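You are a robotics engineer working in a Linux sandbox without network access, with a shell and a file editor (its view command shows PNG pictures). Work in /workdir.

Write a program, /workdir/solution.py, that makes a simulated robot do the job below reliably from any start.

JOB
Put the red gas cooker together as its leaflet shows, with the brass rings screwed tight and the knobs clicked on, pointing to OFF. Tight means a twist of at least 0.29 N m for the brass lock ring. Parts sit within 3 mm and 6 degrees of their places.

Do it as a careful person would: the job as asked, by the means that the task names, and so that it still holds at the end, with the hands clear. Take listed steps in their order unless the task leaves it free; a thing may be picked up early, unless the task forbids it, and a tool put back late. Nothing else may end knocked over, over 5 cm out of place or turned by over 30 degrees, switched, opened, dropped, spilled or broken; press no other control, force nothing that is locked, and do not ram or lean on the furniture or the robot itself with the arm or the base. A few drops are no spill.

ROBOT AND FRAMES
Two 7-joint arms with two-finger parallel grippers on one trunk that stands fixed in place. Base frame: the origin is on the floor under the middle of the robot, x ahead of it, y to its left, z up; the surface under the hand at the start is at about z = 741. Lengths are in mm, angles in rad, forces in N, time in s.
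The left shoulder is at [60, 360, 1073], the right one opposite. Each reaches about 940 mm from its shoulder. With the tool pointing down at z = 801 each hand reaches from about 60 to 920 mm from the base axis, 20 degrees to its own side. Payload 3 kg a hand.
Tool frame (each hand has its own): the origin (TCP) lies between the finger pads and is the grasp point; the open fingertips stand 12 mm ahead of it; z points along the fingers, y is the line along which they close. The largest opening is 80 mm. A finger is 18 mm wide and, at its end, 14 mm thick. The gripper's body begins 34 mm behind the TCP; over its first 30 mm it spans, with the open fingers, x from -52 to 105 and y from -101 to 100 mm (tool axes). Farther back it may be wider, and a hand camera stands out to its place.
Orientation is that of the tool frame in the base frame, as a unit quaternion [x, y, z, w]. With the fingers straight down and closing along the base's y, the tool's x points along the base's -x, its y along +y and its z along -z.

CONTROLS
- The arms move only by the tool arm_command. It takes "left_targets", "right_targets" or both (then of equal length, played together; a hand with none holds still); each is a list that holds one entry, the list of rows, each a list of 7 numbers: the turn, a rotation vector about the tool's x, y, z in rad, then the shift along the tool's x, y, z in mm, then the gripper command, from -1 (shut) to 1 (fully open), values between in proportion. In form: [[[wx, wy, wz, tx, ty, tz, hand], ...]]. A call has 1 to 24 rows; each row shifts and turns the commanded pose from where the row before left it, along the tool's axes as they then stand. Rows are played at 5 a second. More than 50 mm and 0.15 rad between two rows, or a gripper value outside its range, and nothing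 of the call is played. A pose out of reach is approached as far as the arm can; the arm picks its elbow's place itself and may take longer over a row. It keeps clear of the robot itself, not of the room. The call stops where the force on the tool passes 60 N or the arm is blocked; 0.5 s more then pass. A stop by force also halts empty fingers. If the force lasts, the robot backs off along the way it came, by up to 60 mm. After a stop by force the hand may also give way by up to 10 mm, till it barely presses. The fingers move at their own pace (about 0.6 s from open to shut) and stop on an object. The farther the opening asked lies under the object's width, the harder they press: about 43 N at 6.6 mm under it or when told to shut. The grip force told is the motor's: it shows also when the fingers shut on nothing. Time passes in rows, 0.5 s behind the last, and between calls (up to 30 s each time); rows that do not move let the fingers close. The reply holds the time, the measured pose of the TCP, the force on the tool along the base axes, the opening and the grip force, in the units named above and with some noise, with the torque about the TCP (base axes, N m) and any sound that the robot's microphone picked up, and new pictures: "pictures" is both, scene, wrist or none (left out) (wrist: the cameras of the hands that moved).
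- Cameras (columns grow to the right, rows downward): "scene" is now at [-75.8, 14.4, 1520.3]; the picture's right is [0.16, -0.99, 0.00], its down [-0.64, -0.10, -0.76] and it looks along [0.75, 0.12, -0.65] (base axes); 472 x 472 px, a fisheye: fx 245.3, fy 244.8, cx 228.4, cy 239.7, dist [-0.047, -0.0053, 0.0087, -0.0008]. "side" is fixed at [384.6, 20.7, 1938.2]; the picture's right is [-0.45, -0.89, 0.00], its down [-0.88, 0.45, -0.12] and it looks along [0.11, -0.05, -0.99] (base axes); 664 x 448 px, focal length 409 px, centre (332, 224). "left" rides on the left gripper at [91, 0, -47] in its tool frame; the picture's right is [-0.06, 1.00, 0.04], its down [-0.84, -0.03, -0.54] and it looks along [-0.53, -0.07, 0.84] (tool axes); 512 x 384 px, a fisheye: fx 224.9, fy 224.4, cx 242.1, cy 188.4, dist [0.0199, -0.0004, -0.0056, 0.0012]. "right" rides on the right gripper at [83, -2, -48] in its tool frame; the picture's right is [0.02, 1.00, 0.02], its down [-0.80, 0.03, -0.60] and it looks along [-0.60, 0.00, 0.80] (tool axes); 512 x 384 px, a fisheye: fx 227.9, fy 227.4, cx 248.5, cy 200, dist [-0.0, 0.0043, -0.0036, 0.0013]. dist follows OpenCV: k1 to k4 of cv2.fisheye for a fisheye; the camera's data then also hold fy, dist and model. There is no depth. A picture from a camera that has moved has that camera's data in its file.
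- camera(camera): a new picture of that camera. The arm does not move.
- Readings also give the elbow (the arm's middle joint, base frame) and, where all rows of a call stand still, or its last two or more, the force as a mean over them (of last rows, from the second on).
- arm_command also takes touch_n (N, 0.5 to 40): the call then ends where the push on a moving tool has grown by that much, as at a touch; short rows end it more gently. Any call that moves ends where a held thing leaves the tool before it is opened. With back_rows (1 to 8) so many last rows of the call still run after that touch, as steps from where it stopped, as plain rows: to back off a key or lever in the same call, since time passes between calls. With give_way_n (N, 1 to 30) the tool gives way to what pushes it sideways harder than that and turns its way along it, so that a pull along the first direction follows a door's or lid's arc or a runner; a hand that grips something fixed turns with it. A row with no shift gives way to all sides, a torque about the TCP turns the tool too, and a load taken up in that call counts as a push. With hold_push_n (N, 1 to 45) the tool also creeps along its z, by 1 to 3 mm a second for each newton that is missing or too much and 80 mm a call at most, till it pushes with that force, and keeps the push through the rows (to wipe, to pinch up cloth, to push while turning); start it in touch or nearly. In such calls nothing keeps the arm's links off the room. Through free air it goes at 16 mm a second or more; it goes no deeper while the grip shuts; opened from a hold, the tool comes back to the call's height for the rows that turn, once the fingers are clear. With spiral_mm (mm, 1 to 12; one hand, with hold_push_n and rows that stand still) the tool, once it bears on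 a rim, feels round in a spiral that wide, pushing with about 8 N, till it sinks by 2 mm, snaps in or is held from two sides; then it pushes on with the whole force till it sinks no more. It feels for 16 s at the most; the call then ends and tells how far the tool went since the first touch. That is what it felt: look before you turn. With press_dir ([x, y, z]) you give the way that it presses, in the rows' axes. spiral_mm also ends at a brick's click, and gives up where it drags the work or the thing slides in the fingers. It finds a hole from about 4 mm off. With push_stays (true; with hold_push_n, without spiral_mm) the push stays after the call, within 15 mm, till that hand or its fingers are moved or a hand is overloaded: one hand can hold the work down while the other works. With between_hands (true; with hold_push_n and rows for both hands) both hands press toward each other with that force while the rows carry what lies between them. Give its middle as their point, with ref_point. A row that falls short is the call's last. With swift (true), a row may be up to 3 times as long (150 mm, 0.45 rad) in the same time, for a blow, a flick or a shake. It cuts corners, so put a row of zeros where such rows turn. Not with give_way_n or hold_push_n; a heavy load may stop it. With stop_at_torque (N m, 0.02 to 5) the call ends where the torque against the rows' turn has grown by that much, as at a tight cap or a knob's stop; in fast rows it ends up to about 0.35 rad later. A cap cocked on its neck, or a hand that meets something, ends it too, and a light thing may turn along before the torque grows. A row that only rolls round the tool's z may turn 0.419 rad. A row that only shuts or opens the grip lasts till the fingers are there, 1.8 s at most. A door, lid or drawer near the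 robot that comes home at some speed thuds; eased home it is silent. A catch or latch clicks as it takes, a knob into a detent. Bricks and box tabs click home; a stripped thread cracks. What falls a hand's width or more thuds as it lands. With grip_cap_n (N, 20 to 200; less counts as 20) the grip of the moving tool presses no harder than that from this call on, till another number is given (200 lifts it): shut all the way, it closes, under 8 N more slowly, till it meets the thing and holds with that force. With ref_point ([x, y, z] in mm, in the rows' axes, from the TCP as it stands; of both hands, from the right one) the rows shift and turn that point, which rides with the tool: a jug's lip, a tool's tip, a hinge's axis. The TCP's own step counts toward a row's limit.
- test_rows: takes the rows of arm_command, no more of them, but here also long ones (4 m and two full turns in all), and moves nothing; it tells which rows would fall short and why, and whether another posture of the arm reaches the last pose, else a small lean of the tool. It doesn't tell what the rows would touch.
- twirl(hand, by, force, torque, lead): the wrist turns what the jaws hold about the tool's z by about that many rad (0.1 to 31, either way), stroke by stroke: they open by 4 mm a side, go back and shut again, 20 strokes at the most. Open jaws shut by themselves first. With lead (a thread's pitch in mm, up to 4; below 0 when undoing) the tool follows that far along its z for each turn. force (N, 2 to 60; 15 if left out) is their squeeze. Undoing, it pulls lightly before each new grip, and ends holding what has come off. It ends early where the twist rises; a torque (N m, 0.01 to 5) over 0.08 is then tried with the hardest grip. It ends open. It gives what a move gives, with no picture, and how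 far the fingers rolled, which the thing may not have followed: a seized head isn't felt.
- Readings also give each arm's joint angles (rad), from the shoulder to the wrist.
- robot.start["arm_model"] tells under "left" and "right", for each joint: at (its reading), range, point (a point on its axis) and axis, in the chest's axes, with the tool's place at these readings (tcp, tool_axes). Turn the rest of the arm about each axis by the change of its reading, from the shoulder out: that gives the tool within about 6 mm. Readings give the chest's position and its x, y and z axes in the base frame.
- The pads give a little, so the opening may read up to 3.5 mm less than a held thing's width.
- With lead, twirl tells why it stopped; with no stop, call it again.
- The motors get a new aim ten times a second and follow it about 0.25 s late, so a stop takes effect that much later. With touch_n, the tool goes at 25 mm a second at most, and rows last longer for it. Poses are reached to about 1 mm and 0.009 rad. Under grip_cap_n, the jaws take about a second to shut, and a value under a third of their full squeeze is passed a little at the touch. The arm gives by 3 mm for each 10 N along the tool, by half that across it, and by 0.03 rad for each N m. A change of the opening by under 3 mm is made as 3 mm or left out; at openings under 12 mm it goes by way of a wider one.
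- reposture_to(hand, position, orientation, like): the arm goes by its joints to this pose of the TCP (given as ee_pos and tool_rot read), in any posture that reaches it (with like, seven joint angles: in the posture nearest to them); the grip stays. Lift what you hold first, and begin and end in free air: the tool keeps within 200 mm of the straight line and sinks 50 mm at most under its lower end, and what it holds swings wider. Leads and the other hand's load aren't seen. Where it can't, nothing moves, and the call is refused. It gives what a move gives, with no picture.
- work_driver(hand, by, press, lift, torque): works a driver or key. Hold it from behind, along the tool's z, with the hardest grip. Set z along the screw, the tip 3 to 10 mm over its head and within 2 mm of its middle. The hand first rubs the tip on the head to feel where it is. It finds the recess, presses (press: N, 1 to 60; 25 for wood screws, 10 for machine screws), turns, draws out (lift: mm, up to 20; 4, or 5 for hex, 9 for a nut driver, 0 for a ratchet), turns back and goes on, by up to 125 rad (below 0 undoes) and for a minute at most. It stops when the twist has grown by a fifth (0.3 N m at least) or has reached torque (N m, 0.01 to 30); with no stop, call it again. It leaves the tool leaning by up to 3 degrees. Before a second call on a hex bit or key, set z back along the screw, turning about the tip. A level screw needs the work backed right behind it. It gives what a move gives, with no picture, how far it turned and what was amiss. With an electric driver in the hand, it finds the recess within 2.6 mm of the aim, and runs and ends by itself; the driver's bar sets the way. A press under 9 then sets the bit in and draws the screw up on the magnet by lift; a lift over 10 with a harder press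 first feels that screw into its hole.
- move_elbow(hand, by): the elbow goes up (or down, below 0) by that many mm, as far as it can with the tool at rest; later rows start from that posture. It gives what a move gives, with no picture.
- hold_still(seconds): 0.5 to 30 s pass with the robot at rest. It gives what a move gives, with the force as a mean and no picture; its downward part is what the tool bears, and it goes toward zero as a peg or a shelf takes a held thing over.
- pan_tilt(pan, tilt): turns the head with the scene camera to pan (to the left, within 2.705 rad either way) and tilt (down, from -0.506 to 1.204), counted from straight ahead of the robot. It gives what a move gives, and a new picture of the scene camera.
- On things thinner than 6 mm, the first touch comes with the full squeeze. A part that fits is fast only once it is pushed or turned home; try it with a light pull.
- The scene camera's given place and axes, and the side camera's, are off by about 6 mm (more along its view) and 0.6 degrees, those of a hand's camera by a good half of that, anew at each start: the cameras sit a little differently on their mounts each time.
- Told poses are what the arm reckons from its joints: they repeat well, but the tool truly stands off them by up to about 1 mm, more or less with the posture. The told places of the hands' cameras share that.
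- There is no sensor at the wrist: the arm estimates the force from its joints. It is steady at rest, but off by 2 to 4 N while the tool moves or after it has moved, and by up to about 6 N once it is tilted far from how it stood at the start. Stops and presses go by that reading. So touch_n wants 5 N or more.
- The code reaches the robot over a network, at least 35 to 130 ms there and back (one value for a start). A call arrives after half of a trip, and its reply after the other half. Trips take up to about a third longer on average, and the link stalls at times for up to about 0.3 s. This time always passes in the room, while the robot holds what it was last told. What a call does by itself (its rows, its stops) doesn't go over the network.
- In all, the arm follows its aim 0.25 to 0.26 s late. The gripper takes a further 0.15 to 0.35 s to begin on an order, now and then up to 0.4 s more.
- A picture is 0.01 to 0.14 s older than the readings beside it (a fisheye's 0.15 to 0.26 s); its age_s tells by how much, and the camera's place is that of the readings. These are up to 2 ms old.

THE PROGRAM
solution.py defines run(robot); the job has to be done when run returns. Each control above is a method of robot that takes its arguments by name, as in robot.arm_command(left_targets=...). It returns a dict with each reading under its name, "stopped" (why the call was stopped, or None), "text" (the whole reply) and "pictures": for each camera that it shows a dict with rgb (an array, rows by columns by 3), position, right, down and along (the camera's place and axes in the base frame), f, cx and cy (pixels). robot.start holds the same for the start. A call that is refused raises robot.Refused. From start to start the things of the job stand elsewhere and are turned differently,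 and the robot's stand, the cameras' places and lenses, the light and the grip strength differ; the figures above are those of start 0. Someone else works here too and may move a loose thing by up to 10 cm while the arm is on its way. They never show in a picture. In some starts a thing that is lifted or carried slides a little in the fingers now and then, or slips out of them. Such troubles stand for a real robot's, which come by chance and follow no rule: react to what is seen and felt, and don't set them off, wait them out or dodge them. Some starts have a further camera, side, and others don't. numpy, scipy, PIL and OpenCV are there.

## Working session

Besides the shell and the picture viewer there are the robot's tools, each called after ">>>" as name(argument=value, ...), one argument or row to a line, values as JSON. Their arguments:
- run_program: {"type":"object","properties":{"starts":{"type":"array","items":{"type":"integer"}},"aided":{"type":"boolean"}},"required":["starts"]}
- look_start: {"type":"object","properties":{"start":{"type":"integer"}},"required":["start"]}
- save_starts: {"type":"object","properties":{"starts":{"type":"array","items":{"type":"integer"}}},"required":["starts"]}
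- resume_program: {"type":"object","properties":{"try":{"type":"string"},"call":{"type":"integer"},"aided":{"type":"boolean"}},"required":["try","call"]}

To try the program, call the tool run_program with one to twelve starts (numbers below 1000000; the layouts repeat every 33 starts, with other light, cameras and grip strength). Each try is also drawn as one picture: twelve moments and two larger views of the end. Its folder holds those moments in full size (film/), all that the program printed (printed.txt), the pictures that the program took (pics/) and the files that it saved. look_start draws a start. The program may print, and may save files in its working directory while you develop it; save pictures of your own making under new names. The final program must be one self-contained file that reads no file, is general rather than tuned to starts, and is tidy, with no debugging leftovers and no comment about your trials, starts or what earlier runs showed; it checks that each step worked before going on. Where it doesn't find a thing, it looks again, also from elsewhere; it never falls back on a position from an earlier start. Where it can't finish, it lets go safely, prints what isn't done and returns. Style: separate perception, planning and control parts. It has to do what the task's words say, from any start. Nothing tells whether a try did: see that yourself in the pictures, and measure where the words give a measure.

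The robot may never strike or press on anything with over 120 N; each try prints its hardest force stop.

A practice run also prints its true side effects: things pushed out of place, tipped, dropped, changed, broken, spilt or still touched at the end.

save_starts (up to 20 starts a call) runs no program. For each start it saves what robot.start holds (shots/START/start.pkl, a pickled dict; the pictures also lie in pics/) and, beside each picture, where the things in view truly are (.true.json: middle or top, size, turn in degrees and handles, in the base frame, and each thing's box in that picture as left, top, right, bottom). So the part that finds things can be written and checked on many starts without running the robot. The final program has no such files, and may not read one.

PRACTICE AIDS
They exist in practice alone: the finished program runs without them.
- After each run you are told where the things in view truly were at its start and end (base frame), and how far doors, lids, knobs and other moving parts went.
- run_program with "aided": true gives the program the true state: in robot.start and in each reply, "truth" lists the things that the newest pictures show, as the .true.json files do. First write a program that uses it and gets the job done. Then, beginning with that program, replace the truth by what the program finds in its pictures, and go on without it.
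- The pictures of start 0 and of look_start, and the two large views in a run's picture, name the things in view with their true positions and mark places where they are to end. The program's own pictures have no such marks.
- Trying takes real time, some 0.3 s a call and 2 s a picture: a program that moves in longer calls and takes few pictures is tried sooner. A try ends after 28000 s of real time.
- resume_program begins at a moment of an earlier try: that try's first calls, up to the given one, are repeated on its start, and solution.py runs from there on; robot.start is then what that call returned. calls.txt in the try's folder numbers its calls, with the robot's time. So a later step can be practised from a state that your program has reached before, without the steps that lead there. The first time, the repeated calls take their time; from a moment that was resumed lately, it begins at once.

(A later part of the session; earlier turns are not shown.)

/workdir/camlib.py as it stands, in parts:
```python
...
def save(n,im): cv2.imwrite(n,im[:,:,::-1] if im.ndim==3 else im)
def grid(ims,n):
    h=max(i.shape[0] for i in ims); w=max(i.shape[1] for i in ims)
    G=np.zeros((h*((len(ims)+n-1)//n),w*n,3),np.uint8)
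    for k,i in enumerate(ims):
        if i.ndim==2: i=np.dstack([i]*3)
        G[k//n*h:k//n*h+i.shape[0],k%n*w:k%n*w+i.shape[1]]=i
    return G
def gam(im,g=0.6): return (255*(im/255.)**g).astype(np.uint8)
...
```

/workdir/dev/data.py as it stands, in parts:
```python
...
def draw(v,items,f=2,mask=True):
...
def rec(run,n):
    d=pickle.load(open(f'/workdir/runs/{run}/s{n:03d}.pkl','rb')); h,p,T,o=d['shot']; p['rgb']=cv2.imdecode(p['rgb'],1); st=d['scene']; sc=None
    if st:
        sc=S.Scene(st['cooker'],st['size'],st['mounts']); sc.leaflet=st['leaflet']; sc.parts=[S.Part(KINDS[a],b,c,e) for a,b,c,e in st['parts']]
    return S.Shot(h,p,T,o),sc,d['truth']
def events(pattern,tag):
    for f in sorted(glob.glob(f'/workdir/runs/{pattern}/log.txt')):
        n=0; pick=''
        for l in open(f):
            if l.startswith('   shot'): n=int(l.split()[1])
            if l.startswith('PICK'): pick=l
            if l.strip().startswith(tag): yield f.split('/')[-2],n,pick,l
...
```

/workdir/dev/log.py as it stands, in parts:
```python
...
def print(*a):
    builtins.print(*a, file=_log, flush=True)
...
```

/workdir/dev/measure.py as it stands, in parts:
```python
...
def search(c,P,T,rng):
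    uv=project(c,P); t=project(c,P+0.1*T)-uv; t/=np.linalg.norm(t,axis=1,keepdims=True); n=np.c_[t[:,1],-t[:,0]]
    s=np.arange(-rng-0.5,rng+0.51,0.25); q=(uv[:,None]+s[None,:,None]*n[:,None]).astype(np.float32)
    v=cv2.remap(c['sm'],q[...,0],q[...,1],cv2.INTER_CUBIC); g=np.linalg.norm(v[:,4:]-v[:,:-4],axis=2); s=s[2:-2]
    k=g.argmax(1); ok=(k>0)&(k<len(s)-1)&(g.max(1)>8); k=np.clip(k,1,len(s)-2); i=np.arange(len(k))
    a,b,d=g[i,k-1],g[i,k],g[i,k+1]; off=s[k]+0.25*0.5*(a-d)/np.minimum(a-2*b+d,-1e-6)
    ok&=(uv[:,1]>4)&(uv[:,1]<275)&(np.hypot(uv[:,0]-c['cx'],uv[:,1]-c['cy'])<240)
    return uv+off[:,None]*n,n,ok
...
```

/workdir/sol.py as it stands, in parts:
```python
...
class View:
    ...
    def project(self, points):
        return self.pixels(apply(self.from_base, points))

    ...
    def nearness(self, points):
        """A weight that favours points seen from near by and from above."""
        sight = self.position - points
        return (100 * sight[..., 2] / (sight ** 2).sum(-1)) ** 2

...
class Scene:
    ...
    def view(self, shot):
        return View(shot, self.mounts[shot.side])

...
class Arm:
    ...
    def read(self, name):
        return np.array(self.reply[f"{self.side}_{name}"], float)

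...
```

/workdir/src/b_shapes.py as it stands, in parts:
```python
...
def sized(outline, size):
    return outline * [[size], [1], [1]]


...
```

```bash
cd /workdir && for x in "36 511 558" "37 551 576" "40 545 568" "40 607 621"; do set -- $x; echo == $1; sed -n "$2,$3p" runs/023_start$1/log.txt | grep -E "shot|HELD|COOKER|SEAT|PICK|touch" | sed -E 's/ q\[[^]]*\]//' | cut -c1-150; done; for s in 35 36 37 40 51; do grep -hE "^PICK|COOKER" runs/023_start$s/log.txt | awk '/^PICK/{printf "\n%s %s %s:",$2,$3,$4; next}{printf " %s",$3}' | cut -c1-80 | tail -n +4 | tr '\n' ';'; echo; done
```

```text
== 36
PICK pot stand right [849.0 -230.5 795.6 -152.9 -25.0 0.0] [777.8 -7.3 850.3 -127.1 -25.0 0.0] 0.64 t 777.2
   shot 59
   785.6 r to [849.8 -230.7 795.7 -153.0 -25.0 0.0] e [-0.7 0.1 -0.1 0.1 0.1 -0.3] F [-0.3 -1.2 0.4] Tz 0.06 w 26.0/26 {'touch_n': 8}  
   shot 60
  HELD [0.63, 0.6] [0.8 -0.2 0.3 -0.3 0.1 0.1] tilt 0.5 TRUE d[-0.7 -0.8 -0.1] yaw 187.0 tilt 0
  COOKER True [0.72] [-0.7 -0.5 -0.4 -0.0 0.0 0.2]
   shot 61
  HELD [0.61, 0.67] [0.4 0.0 0.7 -0.1 -0.1 0.1] tilt 0.3 TRUE d[0.3 -0.3 -0.4] yaw 188.0 tilt 0
  COOKER True [0.54] [0.8 0.6 -0.1 -0.0 -0.0 -0.0]
   799.9 r to [777.9 -7.4 847.2 -127.1 -24.9 -0.1] e [0.8 0.0 2.1 -0.0 -0.1 0.1] F [-0.2 -0.6 0.9] Tz 0.11 w 5.5/0 {'touch_n': 8}  
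   shot 62
  COOKER False [0.44, 0.44] [0.0 -0.0 0.0 0.0 0.0 0.0]
  SEAT pot stand right [0.68] [1.2 0.2 -0.2 -0.2 -0.1 0.0] TRUE d[0.1 0.2 0.3] yaw 188.0 tilt 0
PICK pot stand left [801.7 405.1 794.5 31.2 12.0 0.0] [754.0 163.7 848.8 53.0 12.0 0.0] 0.09 t 809.1
   shot 63
   819.3 l to [800.9 405.1 794.9 31.1 12.0 0.0] e [0.7 0.3 -0.3 0.1 0.0 -0.0] F [1.5 0.7 -0.2] Tz 0.0 w 25.8/26 {'touch_n': 8}  
   shot 64
  HELD [0.49, 0.7] [-8.6 0.1 -4.5 0.1 7.9 -0.0] tilt 7.5 TRUE d[2.1 2.8 -12.8] yaw 8.0 tilt 7
  COOKER False [0.4, 0.4] [0.0 -0.0 0.0 0.0 0.0 0.0]
   shot 65
  HELD [0.48, 0.76] [-7.9 -0.1 -4.3 0.1 7.6 -0.1] tilt 7.6 TRUE d[2.9 2.3 -13.9] yaw -14.0 tilt 8
   838.0 l to [800.6 405.0 793.2 31.2 19.6 -0.1] e [0.2 0.2 2.2 -0.2 -0.1 -0.0] F [1.0 1.5 3.3] Tz 0.02 w 5.5/0 {'touch_n': 8}  
== 37
PICK pot stand left [737.3 249.9 806.9 39.7 22.0 0.0] [767.0 2.9 862.1 33.9 22.0 0.0] 0.25 t 847.9
   shot 67
   856.9 l to [738.0 250.7 807.1 40.0 22.0 0.0] e [0.6 -0.3 0.3 0.3 -0.2 -0.4] F [-2.7 1.1 2.5] Tz -0.08 w 26.0/26 {'touch_n': 8}  
   shot 68
  HELD [0.75] [-0.2 0.2 0.7 0.2 0.6 -0.2] tilt 0.5 TRUE d[0.2 -0.4 -1.4] yaw -11.0 tilt 0
  COOKER True [0.51] [0.3 -0.5 0.1 -0.0 0.0 -0.2]
   shot 69
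  HELD [0.75] [-0.3 -0.0 0.3 0.3 0.7 -0.2] tilt 0.4 TRUE d[-0.2 0.1 -1.5] yaw -11.0 tilt 1
  COOKER False [0.44, 0.44] [0.0 0.0 0.0 0.0 -0.0 -0.0]
   shot 70
  HELD [0.76] [0.0 0.3 0.3 0.2 0.5 -0.1] tilt 0.7 TRUE d[-0.3 -0.0 -0.9] yaw -5.0 tilt 0
   875.6 l to [737.6 250.3 805.4 40.1 22.5 -0.2] e [0.1 0.3 1.9 -0.0 -0.2 -0.2] F [-1.8 -0.3 3.8] Tz -0.03 w 5.5/0 {'touch_n': 8}  
== 40
PICK pot stand right [904.9 -536.0 803.6 -166.7 -25.0 0.0] [822.2 -139.3 860.2 -140.9 -25.0 0.0] 1.84 t 836.9
   shot 58
   845.2 r to [906.3 -535.7 803.8 -166.8 -25.0 0.0] e [0.1 -0.2 0.5 -0.3 -0.1 -0.3] F [0.5 -0.7 1.4] Tz 0.3 w 25.6/26 {'touch_n': 8}  
   shot 59
  HELD [0.54, 0.63] [-4.5 0.0 -1.5 -0.2 2.9 0.1] tilt 2.7 TRUE d[0.5 0.3 -10.1] yaw -6.0 tilt 4
  COOKER True [0.77] [-0.1 -0.6 -0.1 -0.0 0.0 -0.5]
   shot 60
  HELD [0.54, 0.58] [-2.7 -0.8 -2.0 -0.5 2.6 -0.1] tilt 0.2 TRUE d[-1.4 -1.5 -4.9] yaw -7.0 tilt 2
  COOKER True [0.51] [0.4 0.5 0.0 -0.0 -0.0 0.0]
   861.2 r to [822.8 -139.4 858.2 -141.6 -27.6 -0.6] e [0.2 0.3 2.1 -0.1 -0.4 -0.1] F [0.9 -1.0 3.2] Tz 0.44 w 5.3/0 {'touch_n': 8}  
   shot 61
  COOKER False [0.48, 0.48] [0.0 0.0 0.0 0.0 -0.0 0.0]
== 40
PICK pot stand right [568.4 -18.3 803.2 -101.4 12.0 0.0] [809.8 -256.4 859.1 -51.4 12.0 0.0] 0.11 t 940.1
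   shot 72
   948.9 r to [568.0 -18.5 803.5 -101.1 12.0 -0.0] e [-0.5 -0.5 -0.5 0.2 0.1 -0.2] F [-1.7 -0.7 1.3] Tz 0.18 w 25.6/26 {'touch_n': 8}  
   shot 73
  HELD [0.67, 0.67] [-0.6 -0.5 0.2 0.1 0.1 -0.1] tilt 0.2 TRUE d[-0.3 -0.6 -0.6] yaw 173.0 tilt 0
  COOKER False [0.45, 0.45] [0.0 0.0 0.0 0.0 -0.0 0.0]
lock ring left: [0.75] [0.71] [0.71] [0.66];lock ring right: [0.79] [0.78] [0.66] [0.63];large flame spreader: [0.76] [0.71] [0.7];small flame spreader: [0.81] [0.82] [0.74];small burner cover: [0.8] [0.79] [0.75];large burner cover: [0.79] [0.75] [0.72];knob left [666.6: [0.71] [0.71] [0.71];knob right [617.0: [0.71] [0.69];knob right [617.2:;
lock ring left: [0.73] [0.7] [0.77] [0.76];lock ring left:;lock ring left:;lock ring left: [0.75] [0.73] [0.73] [0.69];large flame spreader: [0.8] [0.74] [0.74];small flame spreader: [0.83] [0.82] [0.77];small burner cover: [0.75] [0.69] [0.71];large burner cover: [0.83] [0.79] [0.76];knob left [573.9: [0.74] [0.69] [0.75];knob left [481.1: [0.79] [0.71] [0.7];pot stand right: [0.72] [0.54] [0.44,;pot stand left: [0.4,;pot stand left: [0.38,;pot stand left: [0.37,;pot stand left: [0.38,;pot stand left: [0.38,;
lock ring left:;lock ring right: [0.79] [0.77] [0.66] [0.62];lock ring left: [0.77] [0.73] [0.75] [0.74];large flame spreader: [0.76] [0.71] [0.71];small flame spreader: [0.84] [0.8] [0.77];small burner cover: [0.82] [0.82] [0.78];large burner cover: [0.82] [0.77] [0.75];knob right [452.4: [0.8] [0.67] [0.73];knob right [526.7: [0.78] [0.73] [0.71];pot stand left: [0.51] [0.44,;pot stand left: [0.55] [0.44,;pot stand left: [0.53] [0.45,;pot stand left: [0.5] [0.44,;pot stand left: [0.53] [0.43,;pot stand left: [0.51] [0.44,;
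lock ring right: [0.72] [0.72] [0.75] [0.75];lock ring right: [0.74] [0.73] [0.61] [0.6];large flame spreader: [0.71] [0.66] [0.68];small flame spreader: [0.77] [0.76] [0.7];large burner cover: [0.71] [0.72] [0.7];small burner cover: [0.75] [0.75] [0.75];knob right [516.4: [0.67] [0.64] [0.65];knob right [468.8: [0.72] [0.7] [0.65];pot stand left:;pot stand right: [0.77] [0.51] [0.48,;pot stand left:;pot stand right: [0.45,;pot stand right: [0.45,;pot stand right:;
lock ring left: [0.76] [0.69] [0.78] [0.77];lock ring right: [0.75] [0.73] [0.78] [0.76];large flame spreader:;large flame spreader: [0.75] [0.73] [0.7];small flame spreader: [0.82] [0.82] [0.76];large burner cover: [0.74] [0.75] [0.72];small burner cover: [0.84] [0.81] [0.76];knob left [680.5:;knob right [675.5: [0.67] [0.69] [0.65];
```

```bash
cd /workdir && python - <<'E'
import sys; sys.path.insert(0,'dev')
from data import *
ims=[]
for run,n in (('023_start36',64),('023_start37',69),('023_start40',60),('023_start40',73)):
    sh,sc,T=rec(run,n); v=sc.view(sh)
    ims.append(draw(v,[(S.sized(S.COOKER_OUTLINE,sc.size),sc.cooker)],f=1.5))
save('/tmp/a.png',grid(ims,2))
ims=[]
for run,ns,p in (('023_start35',range(58,66),[574,-149,756]),('023_start51',range(56,64),[595,64,761])):
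    V=[]
    for n in ns:
        sh,sc,T=rec(run,n); V.append(sc.view(sh))
    for v in sorted(V,key=lambda v:-v.nearness(np.array(p)))[:4]:
        u=v.project([p])[0].astype(int); im=cv2.copyMakeBorder(gam(v.lens['rgb'],.7),60,60,60,60,0)[u[1]+20:u[1]+100,u[0]+20:u[0]+100]
        if im.size: ims.append(cv2.resize(im,None,fx=4,fy=4,interpolation=2))
save('/tmp/b.png',grid(ims,4))
E
```

```text
(no output)
```

View /tmp/a.png

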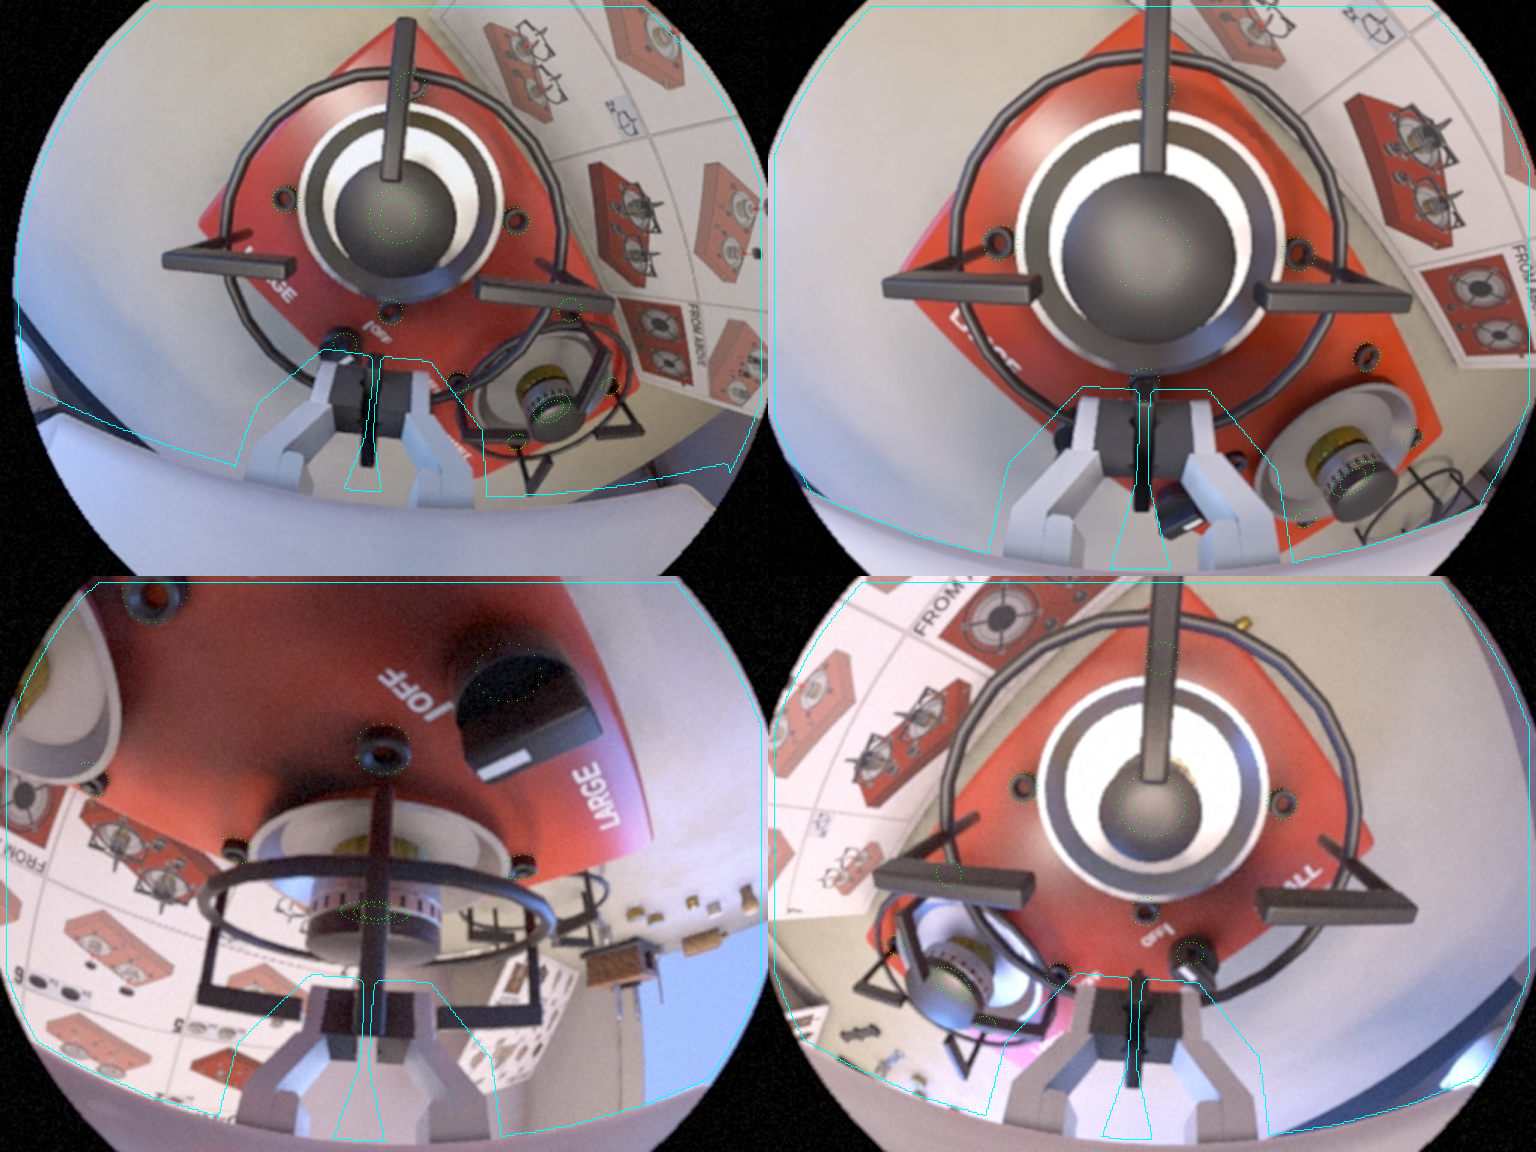

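View /tmp/b.png

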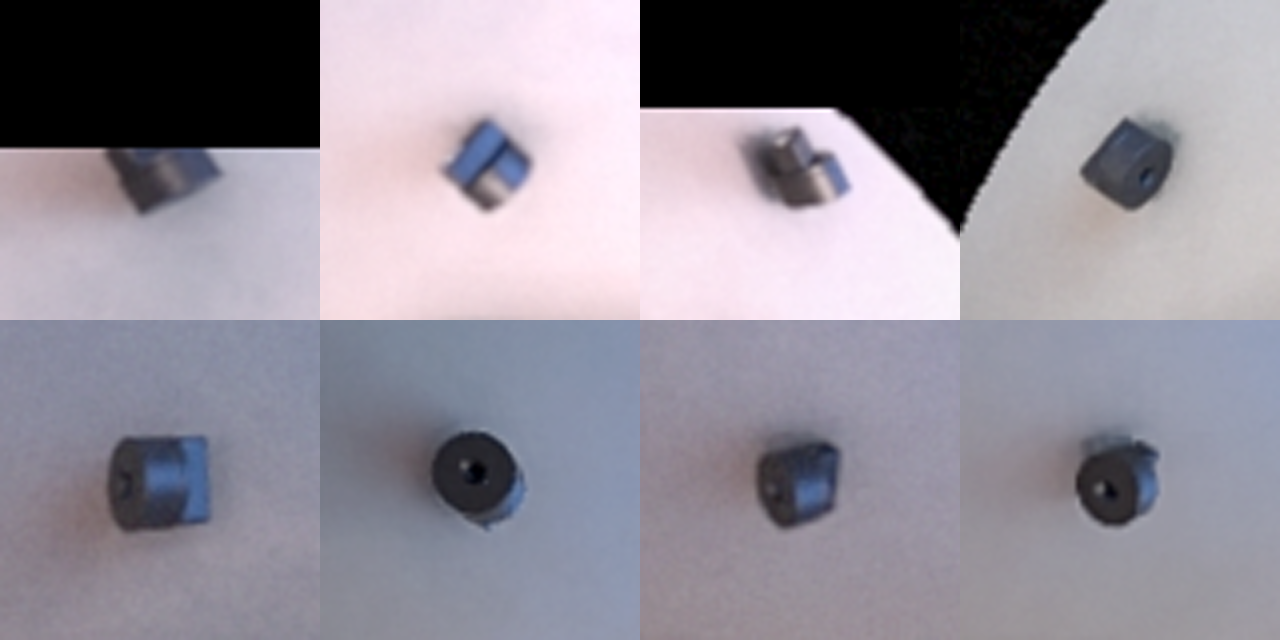

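```bash
cd /workdir && python - <<'E'
import re,glob,numpy as np
np.set_printoptions(precision=2,suppress=True)
A={}
for f in glob.glob('runs/02[13]_*/log.txt'):
    L=open(f).read().splitlines()
    idx=[i for i,l in enumerate(L) if l.startswith('PICK')]+[len(L)]
    for a,b in zip(idx,idx[1:]):
        seg=L[a:b]; h=[i for i,l in enumerate(seg) if 'HELD' in l]
        if len(h)<2 or 'COOKER True' not in seg[h[1]+1]: continue
        def e(l): return np.array(re.search(r' e \[([^]]*)\]',l).group(1).split(),float)
        try: row=[e(seg[h[0]-2]),e(seg[h[1]-2]),e(seg[h[1]+2]),e(seg[h[1]+3])]
        except Exception: continue
        A.setdefault('all',[]).append(row)
a=np.array(A['all']); print(a.shape)
print('rms',np.sqrt((a**2).mean(0)))
print('mean',a.mean(0))
r=np.hypot(a[:,3,0],a[:,3,1]); print(np.percentile(r,[50,75,90,97,100]))
s=a[:,3]+a[:,2]; r=np.hypot(s[:,0],s[:,1]); print('no last comp',np.percentile(r,[50,75,90,97,100]))
s=a[:,3]+.5*a[:,2]; r=np.hypot(s[:,0],s[:,1]); print('half',np.percentile(r,[50,75,90,97,100]))
s=a[:,3]+a[:,2]+a[:,1]; r=np.hypot(s[:,0],s[:,1]); print('no 2 comp',np.percentile(r,[50,75,90,97,100]))
for k in (0,1,3,4,5):
    X=a[:,:3,k]; y=a[:,3,k]; c=np.linalg.lstsq(X,y,rcond=None)[0]; print(k,c,y.std(),(y-X@c).std())
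E
sed -n 438p runs/023_start35/log.txt; grep -n "78[0-3]\." runs/023_start35/calls.txt | head
```

```text
(73, 4, 6)
rms [[0.63 0.75 0.86 0.21 0.19 0.22]
 [0.44 0.42 0.4  0.23 0.18 0.21]
 [0.34 0.39 0.4  0.2  0.18 0.18]
 [0.51 0.35 6.12 0.22 0.2  0.22]]
mean [[-0.03 -0.04  0.16 -0.01  0.    0.01]
 [-0.11  0.09  0.03  0.03  0.02  0.02]
 [ 0.07 -0.05 -0.05  0.   -0.01  0.02]
 [ 0.05 -0.    4.57 -0.02 -0.01 -0.02]]
[0.45 0.67 0.92 1.26 1.42]
no last comp [0.57 0.71 0.92 1.23 1.8 ]
half [0.46 0.62 0.92 1.15 1.53]
no 2 comp [0.61 0.85 1.05 1.39 1.66]
0 [-0.04 -0.21 -0.42] 0.505347645881128 0.4878412824750581
1 [-0.12 -0.15 -0.57] 0.3520947687981884 0.2812907958986832
3 [-0.13 -0.44 -0.65] 0.21875815937923246 0.1822564373756554
4 [-0.19 -0.44 -0.73] 0.1992385580213817 0.1629662075006374
5 [ 0.05 -0.36 -0.54] 0.2231657789827745 0.190170436021587
   782.1 r to [704.7 -42.8 826.3 -0.2 -0.3 -0.0] e [-0.3 0.7 9.8 -0.2 -0.3 -0.3] F [-0.9 -1.6 0.3] Tz -0.13 w 10.8/0 {'touch_n': 8}  stopped in row 7 (right hand): the force on the tool changed by as much as was asked; the commanded pose now lies on the row's line, as far along as the tool go
384:384 780.2 s arm_command
385:385 782.1 s arm_command
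```

```bash
cd /workdir && python - <<'E'
import sys; sys.path.insert(0,'dev')
from data import *
import re
for run,n,pick,l in events('02[13]_*','HELD'):
    m=re.findall(r'\[([^]]*)\]',l)
    if 'False' in l: continue
    x=np.array(m[1].split(),float)
    if 'stand' in pick or np.abs(x).max()>2.5 and 'bowl' not in pick: print(run[4:],n,pick[5:16],l.strip()[5:])
E
grep -m3 gripper_force runs/023_start36/*.txt | head -3
```

```text
start36 24 lock ring l [0.53, 0.81] [-0.4 0.2 -6.4 0.0 1.7 -0.0] tilt 1.4 TRUE d[0.3 -0.5 -1.8] yaw 163.0 tilt 2
start36 25 lock ring l [0.51, 0.82] [0.0 -0.1 -6.6 -0.0 1.3 0.0] tilt 0.2 TRUE d[-0.6 0.4 -1.5] yaw 163.0 tilt 1
start36 56 knob left [ [0.43, 0.66] [1.3 0.2 -3.3 0.0 1.2 0.0] tilt 1.2 TRUE d[-1.7 -0.2 0.8] yaw 7.0 tilt 0
start36 57 knob left [ [0.37, 0.65] [1.1 -0.1 -3.6 -0.0 0.6 -0.0] tilt 0.7 TRUE d[-0.9 0.3 0.7] yaw 8.0 tilt 1
start36 60 pot stand r [0.63, 0.6] [0.8 -0.2 0.3 -0.3 0.1 0.1] tilt 0.5 TRUE d[-0.7 -0.8 -0.1] yaw 187.0 tilt 0
start36 61 pot stand r [0.61, 0.67] [0.4 0.0 0.7 -0.1 -0.1 0.1] tilt 0.3 TRUE d[0.3 -0.3 -0.4] yaw 188.0 tilt 0
start36 64 pot stand l [0.49, 0.7] [-8.6 0.1 -4.5 0.1 7.9 -0.0] tilt 7.5 TRUE d[2.1 2.8 -12.8] yaw 8.0 tilt 7
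start36 65 pot stand l [0.48, 0.76] [-7.9 -0.1 -4.3 0.1 7.6 -0.1] tilt 7.6 TRUE d[2.9 2.3 -13.9] yaw -14.0 tilt 8
start36 67 pot stand l [0.68, 0.68] [-0.9 0.2 -0.4 0.1 0.5 0.1] tilt 0.4 TRUE d[-0.1 0.2 -0.5] yaw 8.0 tilt 0
start36 68 pot stand l [0.75] [-0.6 0.1 0.1 0.1 0.3 -0.0] tilt 0.2 TRUE d[0.0 -0.4 -1.3] yaw -14.0 tilt 0
start36 70 pot stand l [0.68, 0.67] [0.2 -0.1 -0.4 0.1 0.8 -0.2] tilt 0.9 TRUE d[-0.1 -0.0 -1.1] yaw 8.0 tilt 1
start36 71 pot stand l [0.76] [0.4 0.0 -0.6 0.1 0.8 -0.2] tilt 0.8 TRUE d[0.3 -0.2 -1.1] yaw -14.0 tilt 0
start36 73 pot stand l [0.68, 0.68] [-0.8 0.2 -0.2 0.1 0.2 -0.0] tilt 0.2 TRUE d[0.3 -0.3 -1.1] yaw 8.0 tilt 0
start36 74 pot stand l [0.76] [-0.8 -0.0 -0.3 0.1 0.4 -0.1] tilt 0.2 TRUE d[0.1 0.4 -0.5] yaw -14.0 tilt 0
start36 76 pot stand l [0.67, 0.67] [-0.6 -0.0 -0.7 -0.1 0.4 -0.1] tilt 0.7 TRUE d[0.3 0.2 -1.1] yaw 8.0 tilt 0
start36 77 pot stand l [0.75] [-0.4 -0.1 -0.1 -0.0 0.2 -0.1] tilt 0.1 TRUE d[0.1 -0.2 -1.4] yaw -15.0 tilt 0
start37 65 knob right  [0.65, 0.76] [0.9 0.3 -0.9 0.1 2.6 0.0] tilt 2.5 TRUE d[-0.7 -0.6 1.3] yaw -11.0 tilt 0
start37 68 pot stand l [0.75] [-0.2 0.2 0.7 0.2 0.6 -0.2] tilt 0.5 TRUE d[0.2 -0.4 -1.4] yaw -11.0 tilt 0
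start37 69 pot stand l [0.75] [-0.3 -0.0 0.3 0.3 0.7 -0.2] tilt 0.4 TRUE d[-0.2 0.1 -1.5] yaw -11.0 tilt 1
start37 70 pot stand l [0.76] [0.0 0.3 0.3 0.2 0.5 -0.1] tilt 0.7 TRUE d[-0.3 -0.0 -0.9] yaw -5.0 tilt 0
start37 72 pot stand l [0.76] [-0.4 0.3 -0.3 0.1 0.7 -0.0] tilt 0.4 TRUE d[0.0 -0.4 -1.5] yaw -11.0 tilt 1
start37 73 pot stand l [0.75] [-0.1 0.1 -0.3 0.1 0.6 -0.1] tilt 0.0 TRUE d[0.2 -0.1 -1.7] yaw -11.0 tilt 1
start37 74 pot stand l [0.54, 0.8] [-7.8 -0.3 -5.0 -0.3 8.2 0.1] tilt 8.4 TRUE d[3.0 2.5 -15.2] yaw -5.0 tilt 8
start37 76 pot stand l [0.74] [0.4 0.4 -0.5 0.1 0.9 -0.1] tilt 1.0 TRUE d[0.2 -0.1 -1.2] yaw -11.0 tilt 0
start37 77 pot stand l [0.73] [0.5 -0.1 -0.6 0.0 0.9 -0.1] tilt 0.1 TRUE d[-0.4 -1.1 -2.0] yaw -11.0 tilt 1
start37 78 pot stand l [0.79] [-2.3 -0.2 -2.1 0.1 3.3 -0.1] tilt 3.4 TRUE d[1.2 0.9 -5.4] yaw -5.0 tilt 3
start37 80 pot stand l [0.75] [-0.2 -0.2 0.3 0.0 0.7 -0.1] tilt 0.4 TRUE d[-0.3 0.2 -1.0] yaw -11.0 tilt 0
start37 81 pot stand l [0.73] [-0.1 -0.0 -0.1 0.0 0.8 -0.0] tilt 0.4 TRUE d[0.2 -0.9 -1.2] yaw -11.0 tilt 1
start37 82 pot stand l [0.76] [0.1 0.0 0.2 0.1 0.7 -0.0] tilt 0.5 TRUE d[0.2 -0.4 -1.0] yaw -6.0 tilt 0
start37 84 pot stand l [0.74] [0.3 0.2 -0.3 0.1 0.7 -0.1] tilt 0.5 TRUE d[0.2 -0.4 -1.1] yaw -11.0 tilt 0
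start37 85 pot stand l [0.73] [0.3 0.3 -0.3 0.2 0.7 -0.1] tilt 0.2 TRUE d[-0.5 -0.7 -2.3] yaw -11.0 tilt 1
start37 86 pot stand l [0.76] [0.2 0.1 -0.7 0.1 0.5 -0.1] tilt 0.8 TRUE d[0.5 -0.4 -0.4] yaw -5.0 tilt 0
start37 88 pot stand l [0.75] [-0.8 -0.1 -0.5 -0.0 0.8 -0.0] tilt 0.8 TRUE d[-0.5 -0.5 -0.6] yaw -11.0 tilt 0
start37 89 pot stand l [0.75] [0.0 -0.0 0.1 -0.0 0.3 -0.1] tilt 0.6 TRUE d[-1.0 -0.8 -2.7] yaw -11.0 tilt 1
start37 90 pot stand l [0.76] [-0.9 0.1 -0.7 -0.0 0.7 -0.1] tilt 0.7 TRUE d[-0.3 -0.4 -1.4] yaw -5.0 tilt 0
start40 59 pot stand r [0.54, 0.63] [-4.5 0.0 -1.5 -0.2 2.9 0.1] tilt 2.7 TRUE d[0.5 0.3 -10.1] yaw -6.0 tilt 4
start40 60 pot stand r [0.54, 0.58] [-2.7 -0.8 -2.0 -0.5 2.6 -0.1] tilt 0.2 TRUE d[-1.4 -1.5 -4.9] yaw -7.0 tilt 2
start40 71 pot stand l [0.8] [1.6 -0.7 1.1 0.0 0.2 -0.2] tilt 0.5 TRUE d[0.1 -0.3 -0.0] yaw 123.0 tilt 0
start40 73 pot stand r [0.67, 0.67] [-0.6 -0.5 0.2 0.1 0.1 -0.1] tilt 0.2 TRUE d[-0.3 -0.6 -0.6] yaw 173.0 tilt 0
start40 74 pot stand r [0.72] [-0.4 -0.3 0.1 0.1 0.1 -0.0] tilt 0.3 TRUE d[-0.1 -0.5 -0.5] yaw 124.0 tilt 0
start40 76 pot stand r [0.68, 0.68] [-0.9 -0.8 -0.0 -0.2 0.6 -0.0] tilt 0.5 TRUE d[-0.3 0.1 -1.3] yaw 173.0 tilt 0
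start40 77 pot stand r [0.72] [-0.9 -0.5 -0.1 -0.0 0.4 0.0] tilt 0.8 TRUE d[0.7 -0.9 -1.3] yaw 124.0 tilt 0
```

```bash
cd /workdir && python - <<'E'
import sys; sys.path.insert(0,'dev')
from data import *
import re
A={}
for run,n,pick,l in events('02[13]_*','SEAT'):
    m=re.findall(r'\[([^]]*)\]',l)
    if 'False' in l: print(l); continue
    k=l.split('[')[0].split()[-2]; A.setdefault(k,[]).append(np.r_[float(m[0].split(',')[-1]),np.array(m[1].split(),float)])
for k,a in A.items():
    a=np.array(a); print(k,len(a),'q',a[:,0].min(),'mean',a[:,1:].mean(0).round(1),'max',np.abs(a[:,1:]).max(0))
E
sed -n 95,125p runs/023_start35/log.txt | sed -E 's/ q\[[^]]*\]//; s/ e \[[^]]*\]//' | cut -c1-150 | tail -20;  sed -n 180,191p runs/023_start35/log.txt | sed -E 's/ q\[[^]]*\]//; s/ e \[[^]]*\]//' | cut -c1-190
```

```text
bowl 22 q 0.7 mean [-0.3 -0.3  0.3  0.  -0.1  0. ] max [1.4 1.1 0.7 0.4 0.5 0. ]
ring 16 q 0.53 mean [ 0.  -0.2 -0.1  0.   0.   0. ] max [2.9 1.  0.2 0.2 0.1 0. ]
spreader 10 q 0.64 mean [ 0.2  0.2 -0.   0.   0.1  0. ] max [0.7 0.6 0.5 0.1 0.2 0. ]
cover 10 q 0.72 mean [ 0.1  0.2  0.   0.  -0.   0. ] max [0.7 1.  0.2 0.  0.1 0. ]
knob 8 q 0.77 mean [-0.1 -0.  -0.3  0.  -0.1  0.1] max [0.2 0.4 0.4 0.1 0.2 1.2]
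stand 2 q 0.66 mean [ 1.   0.4 -0.5 -0.1 -0.1 -0.1] max [1.2 0.5 0.8 0.2 0.1 0.2]
  HELD [0.86] [-0.2 -0.3 0.7 -0.0 0.2 0.0] tilt 0.2 TRUE d[-0.1 -1.2 0.4] yaw -53.0 tilt 0
  COOKER True [0.75] [0.5 0.2 -0.2 0.0 0.0 -0.0]
   195.7 l to [800.1 87.1 858.5 -0.3 30.2 0.0] F [1.5 0.9 -1.0] Tz -0.24 w 43.8/0   
   shot 25
  HELD [0.82] [0.0 -0.1 0.6 0.0 0.1 -0.0] tilt 0.3 TRUE d[-0.8 -0.7 0.2] yaw -53.0 tilt 1
  COOKER True [0.71] [0.3 1.0 -0.3 0.0 0.0 0.0]
   197.5 l to [800.2 87.9 849.2 -0.3 30.1 -0.0] F [2.2 1.9 -1.3] Tz -0.12 w 43.8/0   
   200.7 l to [800.2 87.9 814.7 -0.3 30.1 -0.0] F [1.9 0.8 0.1] Tz -0.01 w 43.8/0 {'touch_n': 8}  stopped in row 13 (left hand): the force on the tool
   201.7 l to [799.6 87.9 823.8 -0.8 29.9 0.5] F [1.9 0.6 -0.1] Tz -0.01 w 54.6/55 {'grip_cap_n': 200}  
   203.3 l to [799.6 87.9 848.8 -0.8 29.9 0.5] F [0.6 0.7 -2.2] Tz -0.2 w 54.6/55   
   205.1 l to [799.8 88.7 878.5 -0.8 29.9 0.5] F [2.2 2.6 0.2] Tz -0.26 w 79.8/80   
   210.7 l to [800.2 87.8 859.4 120.0 0.0 0.0] F [0.8 1.4 0.5] Tz -0.01 w 59.8/60  
   shot 26
  COOKER True [0.71] [-0.5 -0.5 0.2 -0.0 -0.0 -0.0]
   212.2 l to [799.8 87.4 837.8 120.0 -0.0 0.0] F [1.4 -0.5 0.7] Tz 0.02 w 59.8/60   
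   213.8 l to [799.8 87.4 821.8 120.0 -0.0 0.0] F [1.5 0.9 1.0] Tz 0.09 w 59.8/60 {'touch_n': 8}  
   214.8 l to [799.8 87.4 821.8 120.0 -0.0 0.0] F [1.5 1.0 1.1] Tz 0.09 w 59.8/60  
   217.0 l to [799.8 86.5 821.4 119.7 -0.2 0.1] F [1.2 0.9 1.1] Tz 0.09 w 44.1/0 {'grip_cap_n': 40}  
   218.2 l to [799.8 86.5 814.4 119.7 -0.2 0.1] F [-5.0 3.5 12.8] Tz 0.07 w 44.1/0   
   222.6 l to [799.8 86.5 813.6 -30.3 -0.2 0.1] F [-9.1 6.1 9.7] Tz 0.03 w 43.0/0 {'stop_at_torque': 0.36}  
   355.9 l to [799.9 87.7 815.1 32.0 0.1 -0.1] F [1.8 0.0 0.8] Tz -0.05 w 54.2/55 {'grip_cap_n': 200}  
   359.1 l to [799.8 87.4 814.8 120.0 -0.0 0.0] F [0.0 0.1 0.9] Tz 0.03 w 54.2/55  
   361.0 l to [800.1 87.8 815.0 120.8 0.2 -0.1] F [-1.7 0.0 1.0] Tz 0.25 w 43.0/0 {'grip_cap_n': 40}  
   362.2 l to [800.1 87.8 808.0 120.8 0.2 -0.1] F [-6.5 2.4 11.6] Tz 0.24 w 43.0/0   
   363.4 l to [800.1 87.8 807.8 85.8 0.2 -0.1] F [-0.6 0.9 1.0] Tz 0.21 w 43.0/0 {'stop_at_torque': 0.52}  stopped in row 3 (left hand): the torque grew by the amount asked; the commanded po
   364.6 l to [799.9 87.3 814.8 119.9 -0.0 0.0] F [0.5 1.1 1.2] Tz -0.04 w 54.2/55 {'grip_cap_n': 200}  
   366.2 l to [799.9 87.3 839.8 119.9 -0.0 0.0] F [0.6 1.0 -0.2] Tz -0.1 w 54.2/55   
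   368.1 l to [800.0 87.1 869.2 120.0 0.0 0.0] F [1.0 0.7 -0.2] Tz -0.02 w 80.1/80   
   shot 27
  COOKER True [0.66] [0.4 0.0 0.1 0.0 -0.0 -0.0]
  SEAT lock ring left [0.57, 0.58] [-0.1 -0.0 -0.1 -0.0 -0.0 -0.0] TRUE d[-1.2 -0.4 -0.5] yaw 136.0 tilt 0
   373.2 l to [430.0 480.0 1060.0 180.0 0.0 0.0] F [0.3 0.4 -1.0] Tz 0.02 w 80.1/80  
```

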